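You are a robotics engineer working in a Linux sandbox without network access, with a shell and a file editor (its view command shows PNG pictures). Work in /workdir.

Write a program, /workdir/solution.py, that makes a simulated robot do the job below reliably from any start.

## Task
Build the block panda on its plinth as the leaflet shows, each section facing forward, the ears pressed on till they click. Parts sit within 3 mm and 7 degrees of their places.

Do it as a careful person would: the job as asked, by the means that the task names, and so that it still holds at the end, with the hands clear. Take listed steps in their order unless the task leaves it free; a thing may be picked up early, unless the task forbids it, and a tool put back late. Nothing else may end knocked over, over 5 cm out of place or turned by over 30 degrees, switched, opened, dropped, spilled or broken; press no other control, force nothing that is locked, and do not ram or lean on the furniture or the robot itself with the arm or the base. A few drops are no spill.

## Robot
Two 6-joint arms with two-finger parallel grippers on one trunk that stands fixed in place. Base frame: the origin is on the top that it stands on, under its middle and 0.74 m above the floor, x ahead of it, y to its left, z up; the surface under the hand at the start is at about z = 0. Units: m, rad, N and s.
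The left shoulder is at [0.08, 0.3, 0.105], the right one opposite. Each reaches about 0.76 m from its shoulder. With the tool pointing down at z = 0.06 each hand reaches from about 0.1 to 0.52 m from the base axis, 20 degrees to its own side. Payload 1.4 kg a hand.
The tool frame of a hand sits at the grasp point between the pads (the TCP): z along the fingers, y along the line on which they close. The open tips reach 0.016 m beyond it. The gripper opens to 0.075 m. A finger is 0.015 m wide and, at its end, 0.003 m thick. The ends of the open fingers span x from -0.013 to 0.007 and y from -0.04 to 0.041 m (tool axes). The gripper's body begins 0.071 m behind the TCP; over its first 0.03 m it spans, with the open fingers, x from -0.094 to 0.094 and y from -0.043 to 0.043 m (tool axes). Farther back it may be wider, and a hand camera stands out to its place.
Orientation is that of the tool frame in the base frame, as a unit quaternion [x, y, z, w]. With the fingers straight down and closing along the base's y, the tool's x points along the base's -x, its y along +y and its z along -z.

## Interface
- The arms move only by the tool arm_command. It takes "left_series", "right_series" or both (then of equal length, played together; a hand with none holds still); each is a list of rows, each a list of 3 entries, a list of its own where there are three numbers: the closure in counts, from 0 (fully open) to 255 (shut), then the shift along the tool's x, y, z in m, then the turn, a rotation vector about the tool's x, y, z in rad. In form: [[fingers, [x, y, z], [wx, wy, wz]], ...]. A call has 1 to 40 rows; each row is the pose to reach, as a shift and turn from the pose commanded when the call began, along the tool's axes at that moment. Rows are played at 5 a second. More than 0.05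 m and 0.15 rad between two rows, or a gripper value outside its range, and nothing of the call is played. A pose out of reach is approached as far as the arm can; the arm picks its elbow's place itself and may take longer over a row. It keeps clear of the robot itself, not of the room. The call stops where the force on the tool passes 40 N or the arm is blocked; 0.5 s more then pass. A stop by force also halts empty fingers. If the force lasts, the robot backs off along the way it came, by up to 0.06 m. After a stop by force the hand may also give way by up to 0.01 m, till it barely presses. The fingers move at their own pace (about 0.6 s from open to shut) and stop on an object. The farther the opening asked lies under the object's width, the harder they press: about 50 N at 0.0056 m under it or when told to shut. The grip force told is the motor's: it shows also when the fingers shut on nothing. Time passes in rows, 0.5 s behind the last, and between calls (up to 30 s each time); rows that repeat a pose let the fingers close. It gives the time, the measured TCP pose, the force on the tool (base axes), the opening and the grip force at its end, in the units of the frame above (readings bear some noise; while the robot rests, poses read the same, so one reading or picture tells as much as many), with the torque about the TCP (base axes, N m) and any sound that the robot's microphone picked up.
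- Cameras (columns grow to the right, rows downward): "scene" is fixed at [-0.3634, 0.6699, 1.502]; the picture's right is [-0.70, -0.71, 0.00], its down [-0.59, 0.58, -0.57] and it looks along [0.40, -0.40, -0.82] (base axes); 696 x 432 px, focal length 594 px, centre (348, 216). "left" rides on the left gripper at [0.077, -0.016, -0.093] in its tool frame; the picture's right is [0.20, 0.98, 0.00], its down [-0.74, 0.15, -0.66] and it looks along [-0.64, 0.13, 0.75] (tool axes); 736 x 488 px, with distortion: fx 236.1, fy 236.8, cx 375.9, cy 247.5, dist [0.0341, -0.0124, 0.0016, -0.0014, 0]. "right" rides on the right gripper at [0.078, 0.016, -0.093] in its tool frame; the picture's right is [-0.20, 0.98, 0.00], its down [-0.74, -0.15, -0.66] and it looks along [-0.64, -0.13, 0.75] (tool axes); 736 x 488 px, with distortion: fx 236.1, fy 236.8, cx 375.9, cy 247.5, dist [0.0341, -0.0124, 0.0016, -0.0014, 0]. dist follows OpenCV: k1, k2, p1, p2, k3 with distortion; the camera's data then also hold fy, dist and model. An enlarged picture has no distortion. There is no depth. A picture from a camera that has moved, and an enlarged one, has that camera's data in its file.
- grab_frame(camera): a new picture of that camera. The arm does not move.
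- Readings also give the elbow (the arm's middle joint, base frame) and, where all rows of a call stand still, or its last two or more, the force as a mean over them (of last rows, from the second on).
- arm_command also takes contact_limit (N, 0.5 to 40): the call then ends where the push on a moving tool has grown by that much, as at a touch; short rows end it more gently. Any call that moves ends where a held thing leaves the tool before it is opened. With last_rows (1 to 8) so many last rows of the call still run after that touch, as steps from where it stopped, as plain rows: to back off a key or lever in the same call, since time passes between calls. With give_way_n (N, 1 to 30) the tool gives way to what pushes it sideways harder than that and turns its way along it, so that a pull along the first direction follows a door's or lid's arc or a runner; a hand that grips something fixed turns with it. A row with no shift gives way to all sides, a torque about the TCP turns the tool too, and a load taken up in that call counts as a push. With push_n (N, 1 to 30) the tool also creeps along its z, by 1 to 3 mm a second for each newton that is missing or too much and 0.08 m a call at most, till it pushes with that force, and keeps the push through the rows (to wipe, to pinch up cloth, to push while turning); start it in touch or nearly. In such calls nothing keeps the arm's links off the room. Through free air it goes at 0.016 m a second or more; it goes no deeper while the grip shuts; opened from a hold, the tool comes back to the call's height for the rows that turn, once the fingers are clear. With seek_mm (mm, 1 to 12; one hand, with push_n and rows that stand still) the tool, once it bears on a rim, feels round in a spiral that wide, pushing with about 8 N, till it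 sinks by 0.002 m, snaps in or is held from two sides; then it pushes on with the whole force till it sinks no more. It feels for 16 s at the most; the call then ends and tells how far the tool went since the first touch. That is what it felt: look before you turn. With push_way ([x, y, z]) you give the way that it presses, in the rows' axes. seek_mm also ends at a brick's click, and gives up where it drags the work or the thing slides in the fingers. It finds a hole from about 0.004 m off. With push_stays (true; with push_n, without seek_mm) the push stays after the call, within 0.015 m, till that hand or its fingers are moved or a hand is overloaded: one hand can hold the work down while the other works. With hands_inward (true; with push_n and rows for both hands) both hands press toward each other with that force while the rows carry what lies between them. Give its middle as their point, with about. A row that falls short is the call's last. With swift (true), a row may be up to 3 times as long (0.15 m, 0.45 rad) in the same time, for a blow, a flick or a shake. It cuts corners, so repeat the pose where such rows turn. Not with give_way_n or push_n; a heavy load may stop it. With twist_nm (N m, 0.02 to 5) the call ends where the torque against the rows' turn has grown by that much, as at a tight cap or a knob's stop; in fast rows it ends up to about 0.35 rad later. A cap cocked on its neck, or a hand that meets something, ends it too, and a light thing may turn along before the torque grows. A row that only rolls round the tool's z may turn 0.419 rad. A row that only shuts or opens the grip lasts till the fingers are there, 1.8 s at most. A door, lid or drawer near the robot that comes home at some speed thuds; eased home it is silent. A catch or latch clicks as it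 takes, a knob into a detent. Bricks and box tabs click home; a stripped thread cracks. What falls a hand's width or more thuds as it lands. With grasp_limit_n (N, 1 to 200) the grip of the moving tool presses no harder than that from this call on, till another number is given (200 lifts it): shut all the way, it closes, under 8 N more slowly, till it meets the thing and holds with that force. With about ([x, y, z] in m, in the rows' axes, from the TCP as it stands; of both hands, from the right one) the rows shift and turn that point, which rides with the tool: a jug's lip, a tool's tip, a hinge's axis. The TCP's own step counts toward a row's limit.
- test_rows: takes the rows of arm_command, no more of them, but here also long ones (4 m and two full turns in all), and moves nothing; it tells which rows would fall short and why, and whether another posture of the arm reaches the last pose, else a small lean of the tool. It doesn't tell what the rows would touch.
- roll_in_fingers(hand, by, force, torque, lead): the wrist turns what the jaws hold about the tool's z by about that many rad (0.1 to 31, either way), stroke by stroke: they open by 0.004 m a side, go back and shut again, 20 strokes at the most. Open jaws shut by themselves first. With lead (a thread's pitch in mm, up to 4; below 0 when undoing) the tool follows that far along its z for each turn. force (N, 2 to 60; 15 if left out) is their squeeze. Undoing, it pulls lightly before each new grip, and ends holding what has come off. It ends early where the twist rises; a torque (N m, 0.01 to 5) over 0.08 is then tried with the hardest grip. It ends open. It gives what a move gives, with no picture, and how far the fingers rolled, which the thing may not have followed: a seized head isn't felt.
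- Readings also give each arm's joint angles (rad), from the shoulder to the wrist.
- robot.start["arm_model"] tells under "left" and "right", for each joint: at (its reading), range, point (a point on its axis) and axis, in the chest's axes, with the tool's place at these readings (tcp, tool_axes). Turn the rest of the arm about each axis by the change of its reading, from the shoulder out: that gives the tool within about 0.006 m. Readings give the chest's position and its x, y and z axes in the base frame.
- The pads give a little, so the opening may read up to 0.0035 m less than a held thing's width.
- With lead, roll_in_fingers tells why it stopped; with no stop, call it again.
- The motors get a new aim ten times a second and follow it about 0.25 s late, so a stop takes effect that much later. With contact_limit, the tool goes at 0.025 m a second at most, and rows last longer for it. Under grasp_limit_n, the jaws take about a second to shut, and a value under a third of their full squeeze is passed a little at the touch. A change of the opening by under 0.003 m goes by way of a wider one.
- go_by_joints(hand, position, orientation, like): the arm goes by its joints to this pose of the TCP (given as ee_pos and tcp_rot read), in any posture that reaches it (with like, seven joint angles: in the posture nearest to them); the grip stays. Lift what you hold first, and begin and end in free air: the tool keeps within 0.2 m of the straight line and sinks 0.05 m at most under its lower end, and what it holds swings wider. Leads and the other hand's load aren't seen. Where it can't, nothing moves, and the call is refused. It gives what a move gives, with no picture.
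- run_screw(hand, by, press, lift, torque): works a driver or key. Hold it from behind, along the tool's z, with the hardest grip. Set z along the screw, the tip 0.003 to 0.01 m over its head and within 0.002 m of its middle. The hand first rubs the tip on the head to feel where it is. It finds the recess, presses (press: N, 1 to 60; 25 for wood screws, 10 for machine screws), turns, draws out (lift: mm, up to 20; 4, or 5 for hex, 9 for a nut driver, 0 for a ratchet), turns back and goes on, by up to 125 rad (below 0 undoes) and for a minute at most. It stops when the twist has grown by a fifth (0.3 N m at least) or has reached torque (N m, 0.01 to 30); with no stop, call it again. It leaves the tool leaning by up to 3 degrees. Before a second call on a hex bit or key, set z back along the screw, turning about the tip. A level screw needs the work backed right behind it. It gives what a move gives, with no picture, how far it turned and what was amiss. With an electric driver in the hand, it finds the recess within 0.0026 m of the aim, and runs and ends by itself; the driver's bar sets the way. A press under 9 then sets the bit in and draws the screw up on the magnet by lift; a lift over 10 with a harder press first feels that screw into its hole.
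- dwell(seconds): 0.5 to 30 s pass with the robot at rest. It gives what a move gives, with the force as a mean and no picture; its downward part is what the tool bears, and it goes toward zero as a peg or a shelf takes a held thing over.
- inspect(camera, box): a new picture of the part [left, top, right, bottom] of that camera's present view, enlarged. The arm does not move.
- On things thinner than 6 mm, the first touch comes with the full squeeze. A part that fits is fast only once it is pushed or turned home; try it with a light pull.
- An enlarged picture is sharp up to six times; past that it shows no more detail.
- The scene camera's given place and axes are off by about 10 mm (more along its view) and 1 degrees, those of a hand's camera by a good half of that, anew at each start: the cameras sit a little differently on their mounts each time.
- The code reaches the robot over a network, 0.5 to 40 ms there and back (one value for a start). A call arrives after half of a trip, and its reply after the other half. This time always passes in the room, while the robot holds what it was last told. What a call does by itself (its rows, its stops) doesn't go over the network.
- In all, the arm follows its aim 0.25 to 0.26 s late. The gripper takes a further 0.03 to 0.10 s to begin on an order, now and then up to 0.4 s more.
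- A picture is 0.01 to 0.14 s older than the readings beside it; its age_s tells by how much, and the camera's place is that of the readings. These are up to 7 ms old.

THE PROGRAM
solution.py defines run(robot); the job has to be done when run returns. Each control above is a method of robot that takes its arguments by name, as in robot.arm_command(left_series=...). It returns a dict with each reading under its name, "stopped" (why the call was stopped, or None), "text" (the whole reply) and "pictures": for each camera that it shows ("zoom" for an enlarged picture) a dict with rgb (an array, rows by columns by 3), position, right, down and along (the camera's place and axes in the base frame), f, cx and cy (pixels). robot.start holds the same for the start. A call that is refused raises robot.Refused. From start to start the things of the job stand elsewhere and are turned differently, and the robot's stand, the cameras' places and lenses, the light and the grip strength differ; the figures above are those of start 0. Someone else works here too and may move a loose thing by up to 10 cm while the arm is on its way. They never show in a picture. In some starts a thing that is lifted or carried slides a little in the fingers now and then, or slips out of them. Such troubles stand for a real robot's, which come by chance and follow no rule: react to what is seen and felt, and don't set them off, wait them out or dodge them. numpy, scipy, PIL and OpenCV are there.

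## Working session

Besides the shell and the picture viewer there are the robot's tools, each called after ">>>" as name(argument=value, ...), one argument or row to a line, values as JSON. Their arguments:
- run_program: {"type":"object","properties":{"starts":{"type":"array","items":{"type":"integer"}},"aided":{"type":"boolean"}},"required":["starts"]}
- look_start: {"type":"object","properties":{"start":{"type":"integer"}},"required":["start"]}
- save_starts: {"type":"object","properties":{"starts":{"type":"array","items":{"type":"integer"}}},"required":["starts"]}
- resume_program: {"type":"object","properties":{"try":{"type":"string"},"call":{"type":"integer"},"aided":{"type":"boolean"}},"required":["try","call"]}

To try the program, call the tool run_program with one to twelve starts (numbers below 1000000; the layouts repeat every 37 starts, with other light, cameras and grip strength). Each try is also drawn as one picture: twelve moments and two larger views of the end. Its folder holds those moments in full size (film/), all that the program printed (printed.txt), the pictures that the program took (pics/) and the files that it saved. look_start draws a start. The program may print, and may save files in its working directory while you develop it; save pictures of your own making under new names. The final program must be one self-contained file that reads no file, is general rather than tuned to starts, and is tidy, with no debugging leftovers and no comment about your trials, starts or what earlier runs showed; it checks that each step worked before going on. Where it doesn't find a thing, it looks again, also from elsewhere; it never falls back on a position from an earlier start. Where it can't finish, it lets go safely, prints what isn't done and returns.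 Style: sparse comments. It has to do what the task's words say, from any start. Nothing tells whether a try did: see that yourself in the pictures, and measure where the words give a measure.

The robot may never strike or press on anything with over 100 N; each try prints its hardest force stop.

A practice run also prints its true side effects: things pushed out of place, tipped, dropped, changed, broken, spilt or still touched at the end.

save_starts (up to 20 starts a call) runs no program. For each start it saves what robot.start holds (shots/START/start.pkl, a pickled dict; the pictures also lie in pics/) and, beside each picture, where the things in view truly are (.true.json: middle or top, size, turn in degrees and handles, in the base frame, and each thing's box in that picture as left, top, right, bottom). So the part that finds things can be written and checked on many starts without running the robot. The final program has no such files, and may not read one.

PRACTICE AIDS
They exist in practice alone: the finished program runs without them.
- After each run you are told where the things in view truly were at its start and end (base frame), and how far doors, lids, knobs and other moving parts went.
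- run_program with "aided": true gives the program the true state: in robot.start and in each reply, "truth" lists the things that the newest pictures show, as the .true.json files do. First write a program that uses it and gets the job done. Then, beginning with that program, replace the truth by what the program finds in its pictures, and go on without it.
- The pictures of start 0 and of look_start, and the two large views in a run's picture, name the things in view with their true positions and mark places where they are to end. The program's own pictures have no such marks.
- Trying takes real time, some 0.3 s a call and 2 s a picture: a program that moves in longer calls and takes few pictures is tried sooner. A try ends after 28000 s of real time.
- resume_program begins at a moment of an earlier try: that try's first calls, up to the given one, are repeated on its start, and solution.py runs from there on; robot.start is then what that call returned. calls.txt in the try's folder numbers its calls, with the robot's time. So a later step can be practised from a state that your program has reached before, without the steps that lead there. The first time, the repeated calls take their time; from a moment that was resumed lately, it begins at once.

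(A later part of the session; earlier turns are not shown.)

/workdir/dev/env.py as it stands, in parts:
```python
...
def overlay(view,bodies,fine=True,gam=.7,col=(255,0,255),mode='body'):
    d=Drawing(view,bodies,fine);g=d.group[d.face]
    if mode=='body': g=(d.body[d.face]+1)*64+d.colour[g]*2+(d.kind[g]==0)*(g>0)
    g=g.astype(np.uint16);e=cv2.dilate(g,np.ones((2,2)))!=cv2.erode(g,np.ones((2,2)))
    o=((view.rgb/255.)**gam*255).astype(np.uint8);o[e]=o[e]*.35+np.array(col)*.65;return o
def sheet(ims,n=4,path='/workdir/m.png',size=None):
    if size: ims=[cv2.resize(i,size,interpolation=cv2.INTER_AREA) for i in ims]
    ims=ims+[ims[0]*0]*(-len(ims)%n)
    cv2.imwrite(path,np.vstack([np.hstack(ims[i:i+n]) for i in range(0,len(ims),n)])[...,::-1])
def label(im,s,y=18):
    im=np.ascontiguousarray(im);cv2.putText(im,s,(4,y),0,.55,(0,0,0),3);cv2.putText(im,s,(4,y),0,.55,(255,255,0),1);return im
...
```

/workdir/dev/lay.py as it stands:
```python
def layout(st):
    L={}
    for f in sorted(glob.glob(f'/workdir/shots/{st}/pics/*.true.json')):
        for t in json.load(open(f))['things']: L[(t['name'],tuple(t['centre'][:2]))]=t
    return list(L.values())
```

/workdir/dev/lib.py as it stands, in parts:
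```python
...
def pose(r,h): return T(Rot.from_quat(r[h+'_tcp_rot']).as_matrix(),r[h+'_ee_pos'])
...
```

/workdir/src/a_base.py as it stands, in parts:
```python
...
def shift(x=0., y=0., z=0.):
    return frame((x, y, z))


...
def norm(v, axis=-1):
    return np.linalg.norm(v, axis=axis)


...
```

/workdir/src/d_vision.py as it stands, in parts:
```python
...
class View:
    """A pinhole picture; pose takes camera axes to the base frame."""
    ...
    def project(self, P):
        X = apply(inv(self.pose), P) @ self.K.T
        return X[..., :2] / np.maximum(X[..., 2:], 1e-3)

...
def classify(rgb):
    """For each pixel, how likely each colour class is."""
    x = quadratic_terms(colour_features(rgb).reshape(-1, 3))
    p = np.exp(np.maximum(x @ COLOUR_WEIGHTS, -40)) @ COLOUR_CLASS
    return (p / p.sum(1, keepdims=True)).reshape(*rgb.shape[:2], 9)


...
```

>>> run_program(
  starts=[0,8],
)

```text
start 0: the program ran to its end; ended at 122 s after 74 calls; force stops 0; side effects: none; picture: runs/011_start0/film.png
truly, at the start (base frame, m): weighted plinth middle [0.354, 0.019, 0.022], turned 14.0 degrees; hip section middle [0.101, 0.097, 0.017], turned -96.0 degrees; belly section middle [0.345, -0.139, 0.029], turned -12.0 degrees; panda arm middle [0.267, 0.282, 0.036], turned 93.0 degrees; panda leg middle [0.565, 0.295, 0.014], turned -108.0 degrees; panda foot middle [0.244, 0.171, 0.021], turned 111.0 degrees; panda arm middle [0.535, -0.269, 0.027], turned 33.0 degrees; panda leg middle [0.277, -0.214, 0.023], turned -73.0 degrees; panda foot middle [0.165, -0.28, 0.012], turned -6.0 degrees; shoulder section middle [0.424, 0.271, 0.026], turned 83.0 degrees; panda scarf middle [0.251, -0.345, 0.023], turned 21.0 degrees; snout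 section middle [0.35, 0.32, 0.026], turned -90.0 degrees; eye section middle [0.443, -0.246, 0.026], turned -173.0 degrees; head top middle [0.345, -0.31, 0.023], turned -90.0 degrees; panda ear middle [0.168, 0.201, 0.012], turned -175.0 degrees; panda ear middle [0.417, -0.35, 0.021], turned 179.0 degrees
truly, at the end (base frame, m): weighted plinth middle [0.354, 0.019, 0.022], turned 14.0 degrees; hip section middle [0.101, 0.097, 0.017], turned -96.0 degrees; belly section middle [0.345, -0.139, 0.029], turned -12.0 degrees; panda arm middle [0.267, 0.282, 0.036], turned 93.0 degrees; panda leg middle [0.565, 0.295, 0.014], turned -108.0 degrees; panda arm middle [0.535, -0.269, 0.027], turned 33.0 degrees; panda leg middle [0.277, -0.214, 0.023], turned -73.0 degrees; panda foot middle [0.165, -0.28, 0.012], turned -6.0 degrees; shoulder section middle [0.424, 0.271, 0.026], turned 83.0 degrees; panda scarf middle [0.251, -0.345, 0.023], turned 21.0 degrees; snout section middle [0.35, 0.32, 0.026], turned -90.0 degrees; eye section middle [0.443, -0.246, 0.026], turned -173.0 degrees; head top middle [0.345, -0.31, 0.023], turned -90.0 degrees; panda ear middle [0.168, 0.201, 0.012], turned -175.0 degrees; panda ear middle [0.417, -0.35, 0.021], turned 179.0 degrees; red t-shirt middle [0.315, 0.699, 0.024], its own corners (two of the hem, then the upper outer ends) [[0.345, 0.706, 0.001], [0.323, 0.718, 0.001], [0.266, 0.675, 0.001], [0.331, 0.779, 0.007]], the middle of its top edge [0.316, 0.638, 0.01], 23% lying open
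n 16 max err [4.3 4.6 2.3 0.7 0.9 1.1] bad [('plinth', 'plinth', [0.35, 0.02, 0.02], [-2.0, 6.0, -1.0, -0.0, 0.0, 1.0]), ('shoulder', 'shoulder', [0.42, 0.28, 0.02], [-5.0, 6.0, -0.0, 0.0, 0.0, 0.0]), ('snout', 'snout', [0.34, 0.33, 0.02], [-6.0, 6.0, -0.0, 0.0, 0.0, 1.0]), ('arm', 'arm', [0.26, 0.29, 0.04], [-6.0, 6.0, 1.0, 0.0, 1.0, 0.0]), ('leg', 'leg', [0.56, 0.3, 0.01], [-5.0, 9.0, -0.0, 0.0, 0.0, 0.0]), ('hip', 'hip', [0.1, 0.1, 0.01], [-5.0, 3.0, -0.0, 0.0, 0.0, 1.0]), ('ear', 'ear', [0.16, 0.2, 0.02], [-7.0, 3.0, 5.0, -0.0, 1.0, 0.0]), ('foot', 'foot', [0.24, 0.18, 0.02], [-4.0, 5.0, 0.0, 0.0, 0.0, 1.0])] mat [0.332 0.013] leaf [0.537 0.018]
views 16 real 188 Counter() [array([-1.7, -0. ,  1. ,  2.3, -0. ,  2.1]), array([ 0.9,  0.9, -1.1,  0.6,  0.5, -0.1])]

start 8: the program ran to its end; ended at 103 s after 62 calls; force stops 0; side effects: none; picture: runs/011_start8/film.png
truly, at the start (base frame, m): weighted plinth middle [0.365, -0.045, 0.022], turned -90.0 degrees; hip section middle [0.212, 0.04, 0.026], turned 94.0 degrees; belly section middle [0.441, -0.204, 0.029], turned -130.0 degrees; panda arm middle [0.134, 0.203, 0.012], turned 39.0 degrees; panda leg middle [0.406, 0.092, 0.023], turned -89.0 degrees; panda foot middle [0.102, 0.136, 0.012], turned -110.0 degrees; panda arm middle [0.31, 0.091, 0.036], turned -140.0 degrees; panda leg middle [0.221, -0.046, 0.023], turned 40.0 degrees; panda foot middle [0.153, 0.095, 0.012], turned -19.0 degrees; shoulder section middle [0.459, 0.206, 0.026], turned 112.0 degrees; panda scarf middle [0.258, -0.258, 0.023], turned -180.0 degrees; snout section middle [0.321, 0.289, 0.026], turned -127.0 degrees; eye section middle [0.459, -0.337, 0.026], turned 100.0 degrees; head top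 middle [0.34, -0.306, 0.023], turned -90.0 degrees; panda ear middle [0.251, -0.122, 0.021], turned -60.0 degrees; green project board middle [0.345, -0.045, 0.007], turned -90.0 degrees
truly, at the end (base frame, m): weighted plinth middle [0.365, -0.045, 0.022], turned -90.0 degrees; hip section middle [0.212, 0.04, 0.026], turned 94.0 degrees; belly section middle [0.441, -0.204, 0.029], turned -130.0 degrees; panda arm middle [0.134, 0.203, 0.012], turned 39.0 degrees; panda leg middle [0.406, 0.092, 0.023], turned -89.0 degrees; panda foot middle [0.102, 0.136, 0.012], turned -110.0 degrees; panda arm middle [0.31, 0.091, 0.036], turned -140.0 degrees; panda leg middle [0.221, -0.046, 0.023], turned 40.0 degrees; panda foot middle [0.153, 0.095, 0.012], turned -19.0 degrees; shoulder section middle [0.459, 0.206, 0.026], turned 112.0 degrees; panda scarf middle [0.258, -0.258, 0.023], turned -180.0 degrees; eye section middle [0.459, -0.337, 0.026], turned 100.0 degrees; head top middle [0.34, -0.306, 0.023], turned -90.0 degrees; panda ear middle [0.232, 0.244, 0.021], turned -106.0 degrees; panda ear middle [0.251, -0.122, 0.021], turned -60.0 degrees; green project board middle [0.345, -0.045, 0.007], turned -90.0 degrees
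n 16 max err [4.  3.4 2.8 0.4 0.6 2.1] bad [('ear', 'snout', [0.23, 0.25, 0.02], [-93.0, -41.0, 0.0, -1.0, 0.0, -159.0]), ('arm', 'arm', [0.13, 0.21, 0.02], [25.0, 14.0, 32.0, -101.0, -64.0, 120.0])] mat [ 0.35  -0.042] leaf [ 0.54  -0.047]
views 13 real 170 Counter() [array([-1.2, -0.3,  0.2,  0.2, -1.5,  1.4]), array([-0.1,  0.4, -0.3,  0.5,  0.7,  2. ])]
```

```bash
cd /workdir; grep -v travel runs/011_start0/detail.txt | cut -c1-150; grep travel runs/011_start0/detail.txt | head -8
```

```text
 guess 1 0.6s  [ 0.36 -0.01] [('plinth', 2051, [0.86, 0.99, 0.29]), ('plinth', -3713, [0.86, 0.99, 0.2])]
 guess 2 1.0s tipped [ 0.36 -0.01] [('plinth', -16331, [0.69, 0.91, 0.04]), ('plinth', -17900, [0.69, 0.91, 0.03])]
 guess 4 0.3s  [0.31 0.01] [('plinth', -37678, [0.94, 0.99, 0.32]), ('plinth', -42149, [0.94, 0.99, 0.25])]
 guess 5 1.3s tipped [0.31 0.01] [('plinth', -94414, [0.95, 0.77, -0.11]), ('plinth', -94795, [0.98, 0.76, -0.18])]
 guess 8 0.3s  [0.34 0.03] [('plinth', -29712, [0.88, 0.99, 0.33]), ('plinth', -34519, [0.88, 0.99, 0.24])]
 guess 9 1.4s tipped [0.34 0.03] [('plinth', -48169, [0.83, 0.86, -0.02]), ('plinth', -50022, [0.85, 0.87, -0.05])]
 guess 11 0.8s  [ 0.3  -0.02] [('plinth', -18269, [0.93, 0.98, 0.34]), ('plinth', -22111, [0.93, 0.98, 0.27])]
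 guess 12 0.8s tipped [ 0.3  -0.02] [('plinth', -39640, [0.89, 0.85, -0.08]), ('plinth', -39751, [0.88, 0.85, -0.08])]
 guess 14 0.4s  [0.33 0.01] [('plinth', -27454, [0.87, 0.99, 0.33]), ('plinth', -31805, [0.86, 0.99, 0.26])]
 guess 15 1.0s tipped [0.33 0.01] [('plinth', -46537, [0.64, 0.85, -0.0]), ('plinth', -47584, [0.65, 0.85, -0.01])]
 guess 18 0.3s  [0.34 0.02] [('plinth', -21722, [0.89, 0.99, 0.33]), ('plinth', -25717, [0.89, 0.99, 0.26])]
 guess 19 1.3s tipped [0.34 0.02] [('plinth', -36670, [0.91, 0.87, -0.01]), ('plinth', -39782, [0.9, 0.87, -0.06])]
 guess 21 0.3s  [0.43 0.27] [('shoulder', -60239, [1.02, 0.95, 0.48])]
 guess 22 1.2s  [0.35 0.33] [('snout', -41921, [1.02, 0.98, 0.44]), ('head', -47632, [1.03, 1.0, 0.29])]
 guess 23 2.2s tipped [0.35 0.33] [('head', -47618, [1.03, 0.99, 0.24]), ('head', -47681, [1.03, 0.99, 0.25])]
 guess 24 0.4s  [0.26 0.31] [('arm', -39774, [1.04, 0.94, 0.49])]
 guess 25 0.3s  [0.24 0.18] [('foot', -13585, [1.05, 0.85, 0.53]), ('foot', -13805, [1.05, 0.85, 0.51])]
 guess 26 1.3s tipped [0.24 0.18] [('foot', -14633, [1.05, 0.85, 0.4]), ('foot', -14722, [1.06, 0.85, 0.4])]
 guess 27 0.3s  [0.55 0.29] [('leg', -28818, [1.02, 0.96, 0.51]), ('leg', -30400, [1.02, 0.95, 0.39])]
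 guess 28 0.4s  [0.16 0.21] []
 guess 29 1.6s tipped [0.16 0.21] []
 guess 30 0.4s  [0.17 0.19] [('ear', -22809, [1.06, 0.91, 0.21]), ('foot', -25470, [1.05, 0.84, 0.01])]
 guess 31 1.1s tipped [0.17 0.19] [('ear', -24678, [1.05, 0.9, 0.06]), ('foot', -25087, [1.05, 0.84, 0.01])]
 guess 33 1.2s  [ 0.36 -0.13] [('belly', -14784, [1.02, 0.99, 0.38]), ('hip', -20881, [1.03, 0.99, 0.33])]
 guess 34 2.5s tipped [ 0.36 -0.13] [('belly', -22820, [1.02, 0.98, 0.14]), ('hip', -23142, [1.03, 0.99, 0.24])]
 guess 35 0.5s  [0.16 0.19] [('ear', -24589, [1.06, 0.93, 0.24]), ('foot', -26662, [1.06, 0.84, 0.02])]
 guess 36 1.0s tipped [0.16 0.19] [('ear', -26034, [1.07, 0.88, 0.07]), ('foot', -26461, [1.06, 0.79, 0.05])]
 guess 38 1.0s  [ 0.46 -0.25] [('eyes', -13751, [1.04, 1.0, 0.47]), ('eyes', -20206, [1.04, 0.99, 0.25])]
 guess 39 0.3s  [ 0.17 -0.28] [('foot', -18697, [1.09, 0.93, 0.37]), ('foot', -18703, [1.09, 0.93, 0.37])]
 guess 40 1.0s tipped [ 0.17 -0.28] [('foot', -18850, [1.1, 0.93, 0.35]), ('ear', -18852, [1.09, 0.94, 0.36])]
 guess 41 0.3s  [ 0.28 -0.21] [('leg', -11958, [1.05, 0.88, 0.5]), ('leg', -13660, [1.05, 0.88, 0.34])]
 guess 42 1.2s tipped [ 0.28 -0.21] [('leg', -14485, [1.05, 0.86, 0.26]), ('leg', -14485, [1.05, 0.86, 0.26])]
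 guess 43 0.8s  [0.16 0.17] [('ear', -12502, [0.91, 0.91, 0.06]), ('leg', -12803, [0.69, 0.87, 0.03])]
 guess 44 1.1s tipped [0.16 0.17] [('ear', -12691, [0.91, 0.84, 0.03]), ('ear', -13135, [0.86, 0.92, -0.04])]
 guess 46 0.4s  [0.09 0.1 ] [('hip', -31505, [1.03, 0.86, 0.39]), ('belly', -35630, [1.03, 0.78, 0.25])]
 guess 47 1.3s tipped [0.09 0.1 ] [('hip', -35632, [1.03, 0.84, 0.21]), ('hip', -41578, [1.02, 0.88, -0.08])]
 guess 48 0.4s  [0.16 0.2 ] [('ear', -26982, [1.06, 0.92, 0.27]), ('foot', -29473, [1.05, 0.85, 0.04])]
 guess 49 1.1s tipped [0.16 0.2 ] [('ear', -28565, [1.06, 0.91, 0.11]), ('foot', -29443, [1.06, 0.86, 0.04])]
 guess 50 1.0s  [0.33 0.39] [('snout', -32261, [0.12, 0.78, 0.13]), ('belly', -32480, [0.1, 0.86, 0.08])]
 guess 51 2.3s tipped [0.33 0.39] [('belly', -27202, [0.78, 0.96, -0.03]), ('belly', -28143, [0.8, 0.94, -0.07])]
 guess 53 0.9s  [ 0.35 -0.3 ] [('head', -53571, [1.04, 1.0, 0.41]), ('head', -57818, [1.04, 1.0, 0.27])]
 guess 54 1.3s tipped [ 0.35 -0.3 ] [('head', -57327, [1.04, 1.0, 0.26]), ('head', -57329, [1.04, 1.0, 0.26])]
 guess 55 0.1s  [ 0.25 -0.34] [('scarf', -34793, [1.03, 1.0, 0.44]), ('scarf', -40349, [1.03, 0.96, 0.26])]
 guess 56 0.7s tipped [ 0.25 -0.34] [('scarf', -41232, [1.03, 0.97, 0.18]), ('scarf', -43425, [1.03, 0.95, 0.11])]
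 guess 57 0.5s  [ 0.55 -0.26] [('arm', -33650, [0.99, 0.96, 0.48]), ('arm', -40643, [0.91, 0.87, 0.14])]
 guess 58 0.3s  [ 0.42 -0.35] [('ear', -17852, [1.05, 0.89, 0.31]), ('foot', -19835, [1.05, 0.83, 0.1])]
 guess 59 0.8s tipped [ 0.42 -0.35] [('ear', -19457, [1.04, 0.9, 0.1]), ('ear', -19529, [1.04, 0.89, 0.09])]
 guess 60 0.2s  [ 0.17 -0.28] [('foot', -18441, [1.07, 0.97, 0.37]), ('foot', -19374, [1.06, 0.97, 0.29])]
 guess 61 1.0s tipped [ 0.17 -0.28] [('foot', -19409, [1.07, 0.97, 0.27]), ('foot', -20388, [1.07, 0.97, 0.17])]
second look foot 6
 guess 63 0.5s  [0.24 0.18] [('foot', -7909, [1.06, 0.93, 0.53]), ('foot', -8683, [1.06, 0.92, 0.51])]
 guess 64 1.1s tipped [0.24 0.18] [('foot', -8943, [1.06, 0.93, 0.38]), ('foot', -9245, [1.06, 0.93, 0.35])]
second look foot 220
 guess 66 0.3s  [ 0.17 -0.28] [('foot', -18040, [1.06, 0.95, 0.43]), ('foot', -18514, [1.06, 0.95, 0.43])]
 guess 67 1.0s tipped [ 0.17 -0.28] [('foot', -18449, [1.06, 0.96, 0.37]), ('foot', -18754, [1.05, 0.96, 0.33])]
second look foot 934
 guess 69 0.4s  [0.24 0.18] [('foot', -4781, [1.06, 0.93, 0.54]), ('foot', -5477, [1.06, 0.93, 0.51])]
 guess 70 1.1s tipped [0.24 0.18] [('foot', -5550, [1.06, 0.93, 0.42]), ('foot', -5851, [1.06, 0.93, 0.39])]
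second look foot 994
 guess 72 0.3s  [ 0.17 -0.28] [('foot', -18969, [1.06, 0.96, 0.37]), ('foot', -19898, [1.06, 0.96, 0.28])]
 guess 73 1.1s tipped [ 0.17 -0.28] [('foot', -20006, [1.06, 0.97, 0.26]), ('foot', -21021, [1.06, 0.96, 0.17])]
second look foot 1343
left plinth [-2.85  0.41 -0.94 -0.07  0.04 -0.25]
left plinth [ 1.95 -0.72  1.01  0.07 -0.14  0.22]
left plinth [-0.19 -0.69 -0.07 -0.06  0.16 -0.04]
right plinth [ 0.41 -0.22 -1.2  -0.02  0.23 -0.12]
right plinth [ 1.14  0.05 -0.12  0.06 -0.04  0.04]
right plinth [-1.31  0.98 -1.81 -0.21 -0.26  0.01]
right shoulder [-0.25  0.73  1.4   0.2   0.1  -0.  ]
right snout [-0.38  0.98  2.3   0.27  0.12  0.  ]
right arm [ 0.88  0.56  1.87  0.24 -0.05 -0.13]
right leg [-0.5   0.4   0.4   0.13  0.15  0.03]
right plinth [-0.49 -0.02 -3.08  0.26  0.4  -0.17]
right belly [-0.82  0.77 -1.18 -0.    0.28  0.06]
right belly [ 0.39 -0.38  0.5   0.31 -0.25 -0.09]
right eyes [ 0.48  1.35  1.31  0.05 -0.04  0.01]
right leg [ 0.05  0.42  2.27 -0.67  0.15  0.02]
right arm [-3.71 -0.52  1.05 -0.68 -0.08 -0.2 ]
right hip [-1.04  0.43  2.94  0.13  0.36  0.01]
right ear [-1.91 -0.26 -0.91 -0.16  1.18  0.78]
right eyes [ 0.13 -0.91 -1.1   0.05 -0.36  0.19]
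right head [ 0.34 -0.1  -1.37 -0.    0.39  0.1 ]
right scarf [ 0.17 -0.51 -0.11  0.04  0.24  0.22]
right arm [-1.76  0.29 -4.3   0.08  0.54 -0.01]
right ear [-0.16 -0.14 -1.38 -0.31  0.06 -0.02]
right leg [ 0.35 -1.8  -1.53 -0.44  0.71  0.36]
right head [ 0.08 -0.88 -0.13 -0.15 -0.31  0.07]
right scarf [ 0.16 -0.58  0.78 -0.26 -0.26 -0.22]
right arm [0.72 0.31 1.49 0.04 0.36 0.5 ]
right ear [-0.27 -1.03  1.81 -0.62  0.76 -1.33]
right eyes [-0.67 -0.26 -0.4   0.01  0.16 -0.03]
right leg [-1.82  0.66  2.95  0.28  1.39 -0.52]
right head [-0.06  0.74 -0.79  0.2  -0.28 -0.16]
right scarf [-0.07 -0.56  0.12 -0.38  0.21 -0.42]
right foot [-0.42  0.38  1.59  0.31  0.47  0.21]
right arm [0.29 0.18 1.19 0.37 0.36 0.97]
right ear [-0.32 -0.96  1.66 -0.82  0.36 -1.38]
right foot [-0.38 -0.23 -0.24 -0.42  0.62  0.28]
right leg [-1.38 -1.31 -1.59 -0.13  1.37  0.75]
right head [-1.08  0.52 -1.45  0.02  0.04  0.22]
right scarf [-0.27  0.58 -0.43 -0.23  0.01 -0.07]
right foot [-0.58 -2.48  0.9  -2.55  0.56 -0.76]
travel 1.8s right [ 0.21 -0.43  0.25] [-2.3  0.7 -0.  -0.1 -0.   0. ]
travel 2.9s left [0.35 0.09 0.17] [-0.7 -0.1  0.1  0.2 -0.  -0.2]
travel 2.0s left [ 0.3  -0.04  0.15] [ 1.3  0.8  0.3 -0.3  0.3  0.3]
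travel 2.1s left [0.32 0.05 0.17] [-1.9  0.1 -0.5  0.2 -0.4  0. ]
travel 2.3s left [0.22 0.43 0.26] [ 1.9 -1.9  0.8 -0.3  0.2 -0.4]
travel 4.9s right [ 0.32 -0.02  0.15] [ 0.4 -1.2  0.8  0.2  0.2 -0.2]
travel 1.7s right [ 0.34 -0.03  0.16] [ 3.4  0.8  0.8 -0.3 -0.8  0.2]
travel 1.9s right [ 0.31 -0.    0.17] [-1.4 -0.  -0.3  0.3  0.8  0. ]
```

```bash
cd /workdir; cat > dev/v1.py <<'E'
exec(open('/workdir/dev/env.py').read())
def unpack(p): return View(p[0].astype(np.float32),p[1],p[2],p[3].astype(np.float32))
if __name__=='__main__':
  L=pickle.load(open(f'runs/{sys.argv[1]}/log.pkl','rb'));ims=[]
  for n,l in enumerate(L):
    if l[0]=='guess' and (len(sys.argv)<3 or str(n) in sys.argv[2:]):
        v=unpack(l[1]);v.rgb*=(.5+.5*v.valid[...,None]);g=l[5]
        o=overlay(v,[(SHAPES[g[0][1]],g[0][2])] if g else [(SHAPES['ear'],shift(z=-9))],False)
        ims.append(label(cv2.resize(o,(220,220),interpolation=cv2.INTER_AREA),f'{n} {g[0][1] if g else ""}'))
  sheet(ims,7)
E
python dev/v1.py 011_start0
```

```text
(no output)
```

View /workdir/m.png

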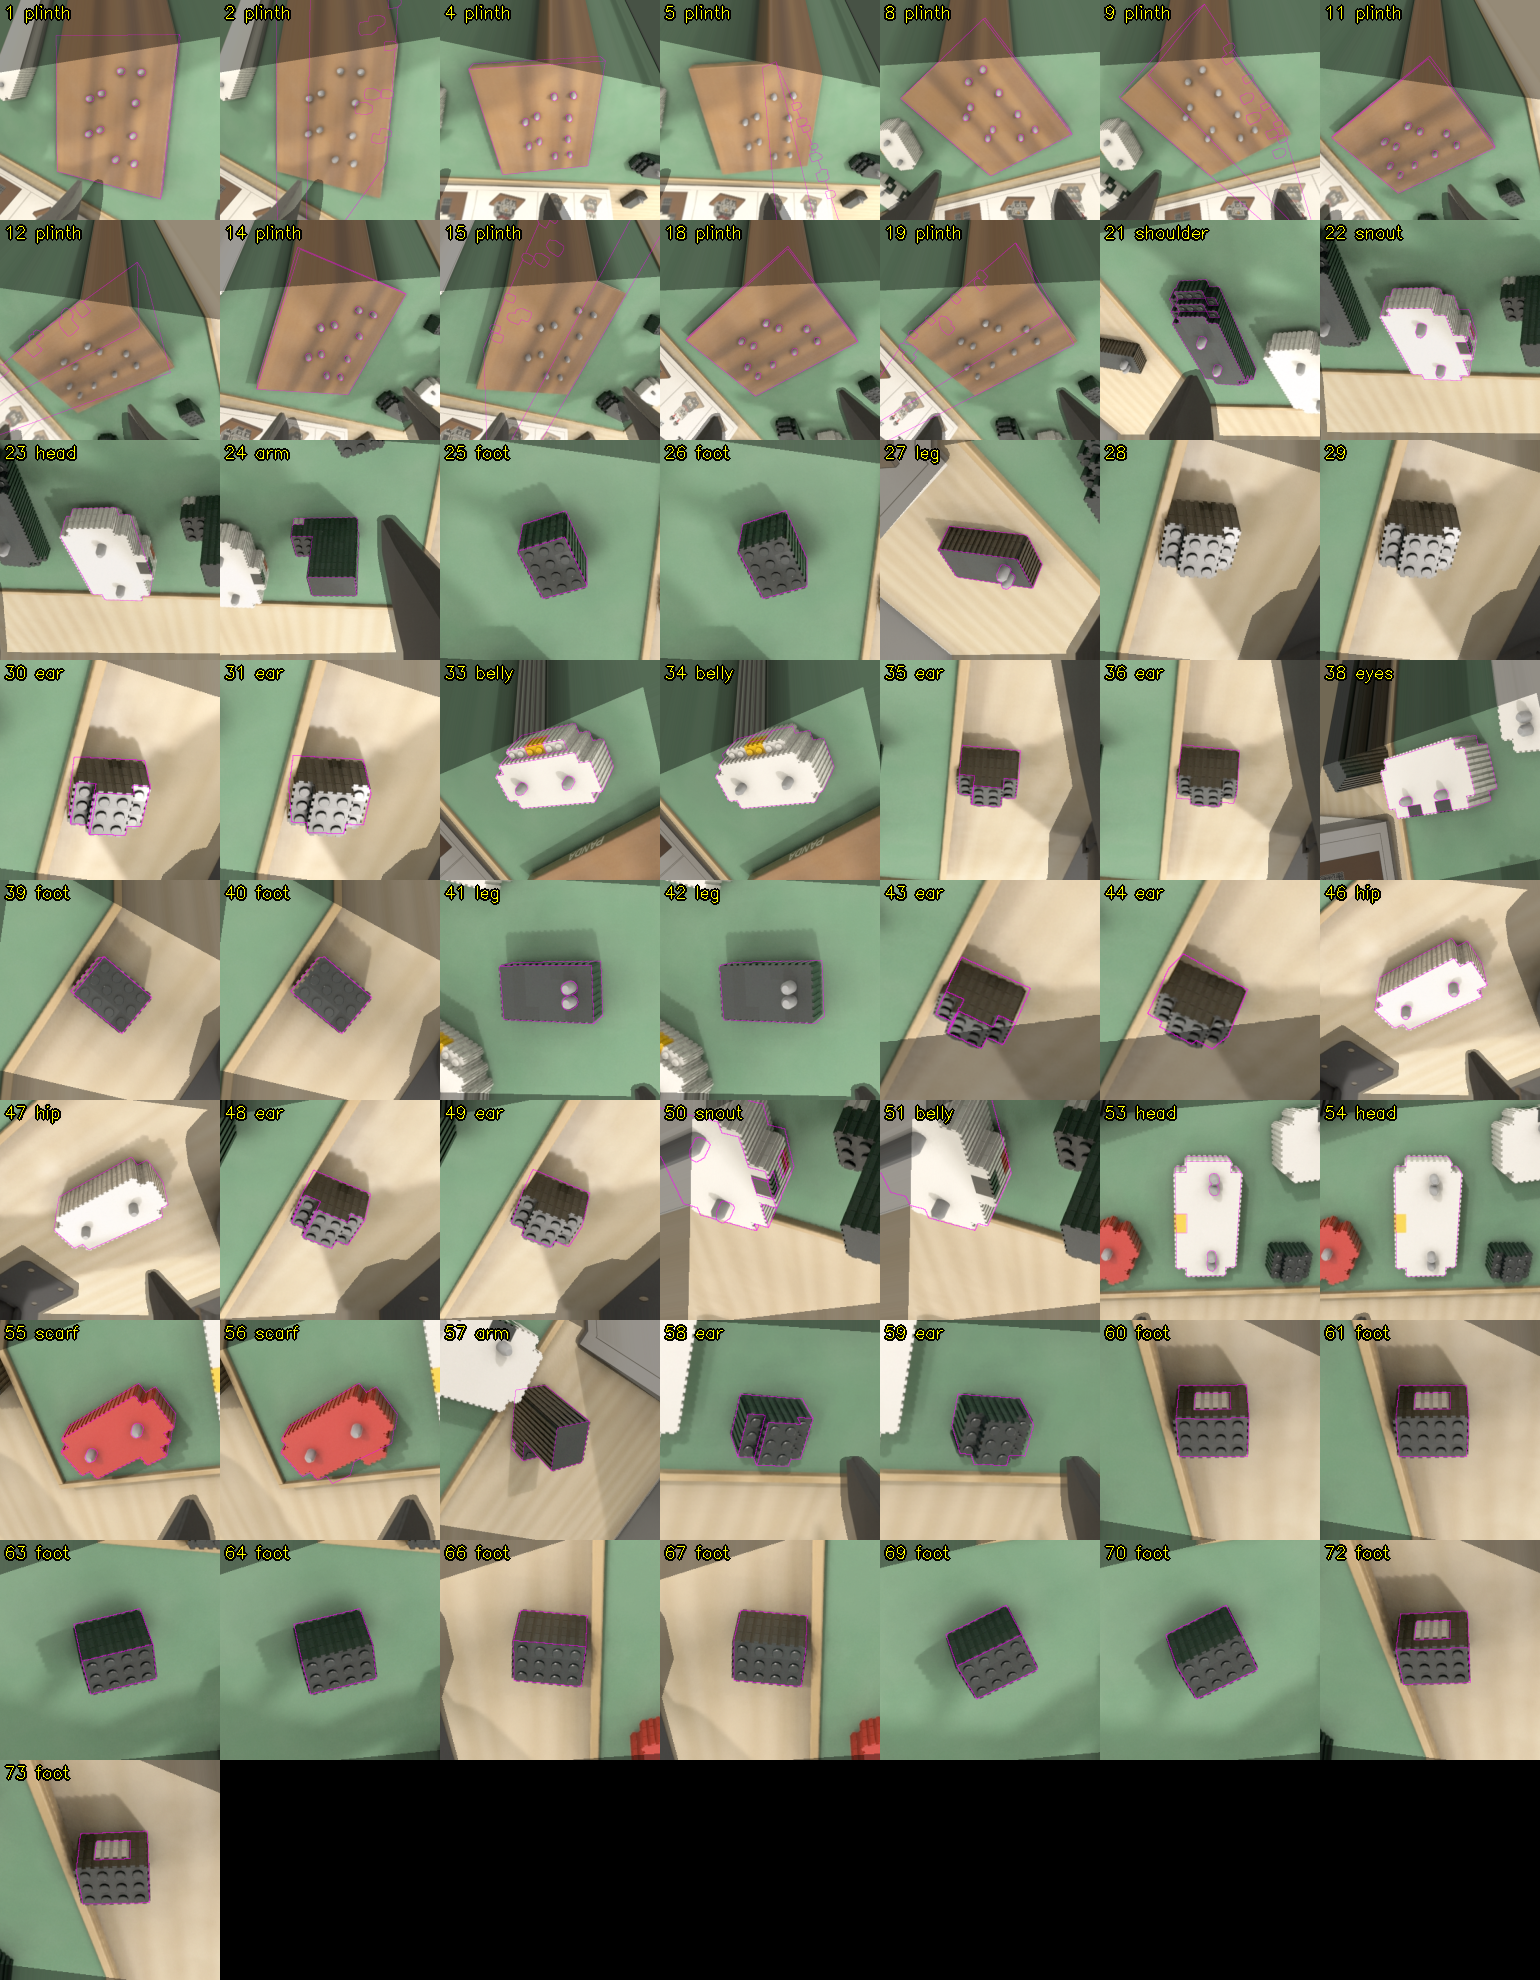

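```bash
cd /workdir; cat > dev/v2.py <<'E'
exec(open('/workdir/dev/v1.py').read().split("if __name__")[0])
L=pickle.load(open(f'runs/{sys.argv[1]}/log.pkl','rb'));mx,my=map(float,sys.argv[2:4])
G=np.stack(np.meshgrid(np.arange(.75,-.1,-.0015),np.arange(.8,-.6,-.0015),.009,indexing='ij'),-1)[:,:,0];acc=np.zeros(G.shape);W=np.zeros(G.shape[:2])+1e-9
for l in [l for l in L if l[0]=='frame'][3:]:
    v=unpack(l[1]);uv=v.project(G).astype(np.float32);w=cv2.remap(v.valid,uv,None,1)/norm(G-v.pose[:3,3])**8;acc+=cv2.remap(v.rgb,uv,None,1)*w[...,None];W+=w
im=np.uint8(acc/W[...,None]);p=lambda x,y:(int((.8-y)/.0015),int((.75-x)/.0015))
cv2.rectangle(im,p(mx-.16,my-.395),p(mx+.16,my+.395),(255,0,255),1);cv2.imwrite('m.png',im[...,::-1])
E
python dev/v2.py 011_start0 .332 .013
```

```text
(no output)
```

View /workdir/m.png

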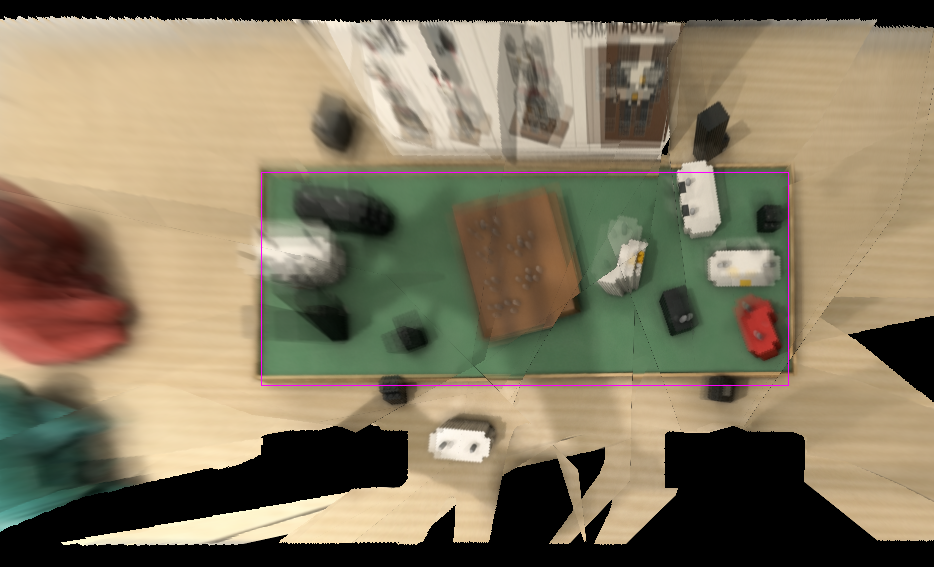

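```bash
cd /workdir; python - <<'E'
exec(open('dev/env.py').read());exec(open('dev/lay.py').read())
for st in range(20):
    L=layout(st)
    b=[t for t in L if 'board' in t['name']]
    if b: print(st,b[0]['centre'],b[0].get('size'),b[0].get('yaw'))
exec(open('/workdir/dev/v1.py').read().split("if __name__")[0])
for run,mx,my in (('011_start0',.341,.012),('011_start8',.345,-.045)):
  L=pickle.load(open(f'runs/{run}/log.pkl','rb'))
  for l in [l for l in L if l[0]=='frame'][6:]:
    v=unpack(l[1]);p=classify(v.rgb)[...,MAT];out=[]
    for ax,c,h in ((0,mx,.16),(1,my,.395)):
      for s in (-1,1):
        t=np.arange(-.03,.03,.001);o=np.arange(-.12,.12,.01) if ax else np.arange(-.36,.36,.01)
        P=np.zeros((len(o),len(t),3));P[...,2]=.011;P[...,ax]=c+s*(h+t);P[...,1-ax]=(mx if ax else my)+o[:,None]
        uv=v.project(P).astype(np.float32);m=cv2.remap(p,uv,None,1);ok=(cv2.remap(v.valid,uv,None,1).min(1)>.9)&(m[:,:12].min(1)>.8)&(m[:,-12:].max(1)<.2)&(norm(P[:,30]-v.pose[:3,3])<.35)
        out.append(round(np.median(m[ok].sum(1))-30,1) if ok.sum()>4 else None)
    print(run,out)
E
```

```text
3 [0.345, 0.205, 0.007] [0.79, 0.32, 0.013] -90.0
5 [0.345, -0.095, 0.007] [0.79, 0.32, 0.013] -90.0
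6 [0.345, 0.005, 0.007] [0.79, 0.32, 0.013] -90.0
8 [0.345, -0.045, 0.007] [0.79, 0.32, 0.013] -90.0
13 [0.295, 0.255, 0.007] [0.79, 0.32, 0.013] -90.0
14 [0.345, 0.005, 0.007] [0.79, 0.32, 0.013] -90.0
15 [0.345, -0.095, 0.007] [0.79, 0.32, 0.013] -90.0
16 [0.345, 0.205, 0.007] [0.79, 0.32, 0.013] -90.0
011_start0 [np.float32(-4.7), None, None, None]
011_start0 [np.float32(-10.4), None, None, None]
011_start0 [np.float32(-12.8), None, None, None]
011_start0 [np.float32(-1.8), None, None, None]
011_start0 [np.float32(-12.4), np.float32(-5.4), np.float32(-3.6), None]
011_start0 [np.float32(-11.1), None, None, None]
011_start0 [np.float32(-7.5), None, None, None]
011_start0 [np.float32(-11.2), None, None, None]
011_start0 [np.float32(-7.0), None, None, None]
011_start0 [np.float32(-9.7), None, None, None]
011_start8 [None, None, None, None]
011_start8 [np.float32(-4.2), None, np.float32(-1.1), None]
011_start8 [np.float32(-3.6), None, None, None]
011_start8 [np.float32(-11.6), None, None, None]
011_start8 [np.float32(-1.1), None, None, None]
011_start8 [np.float32(-6.0), None, None, None]
011_start8 [None, None, None, None]
```

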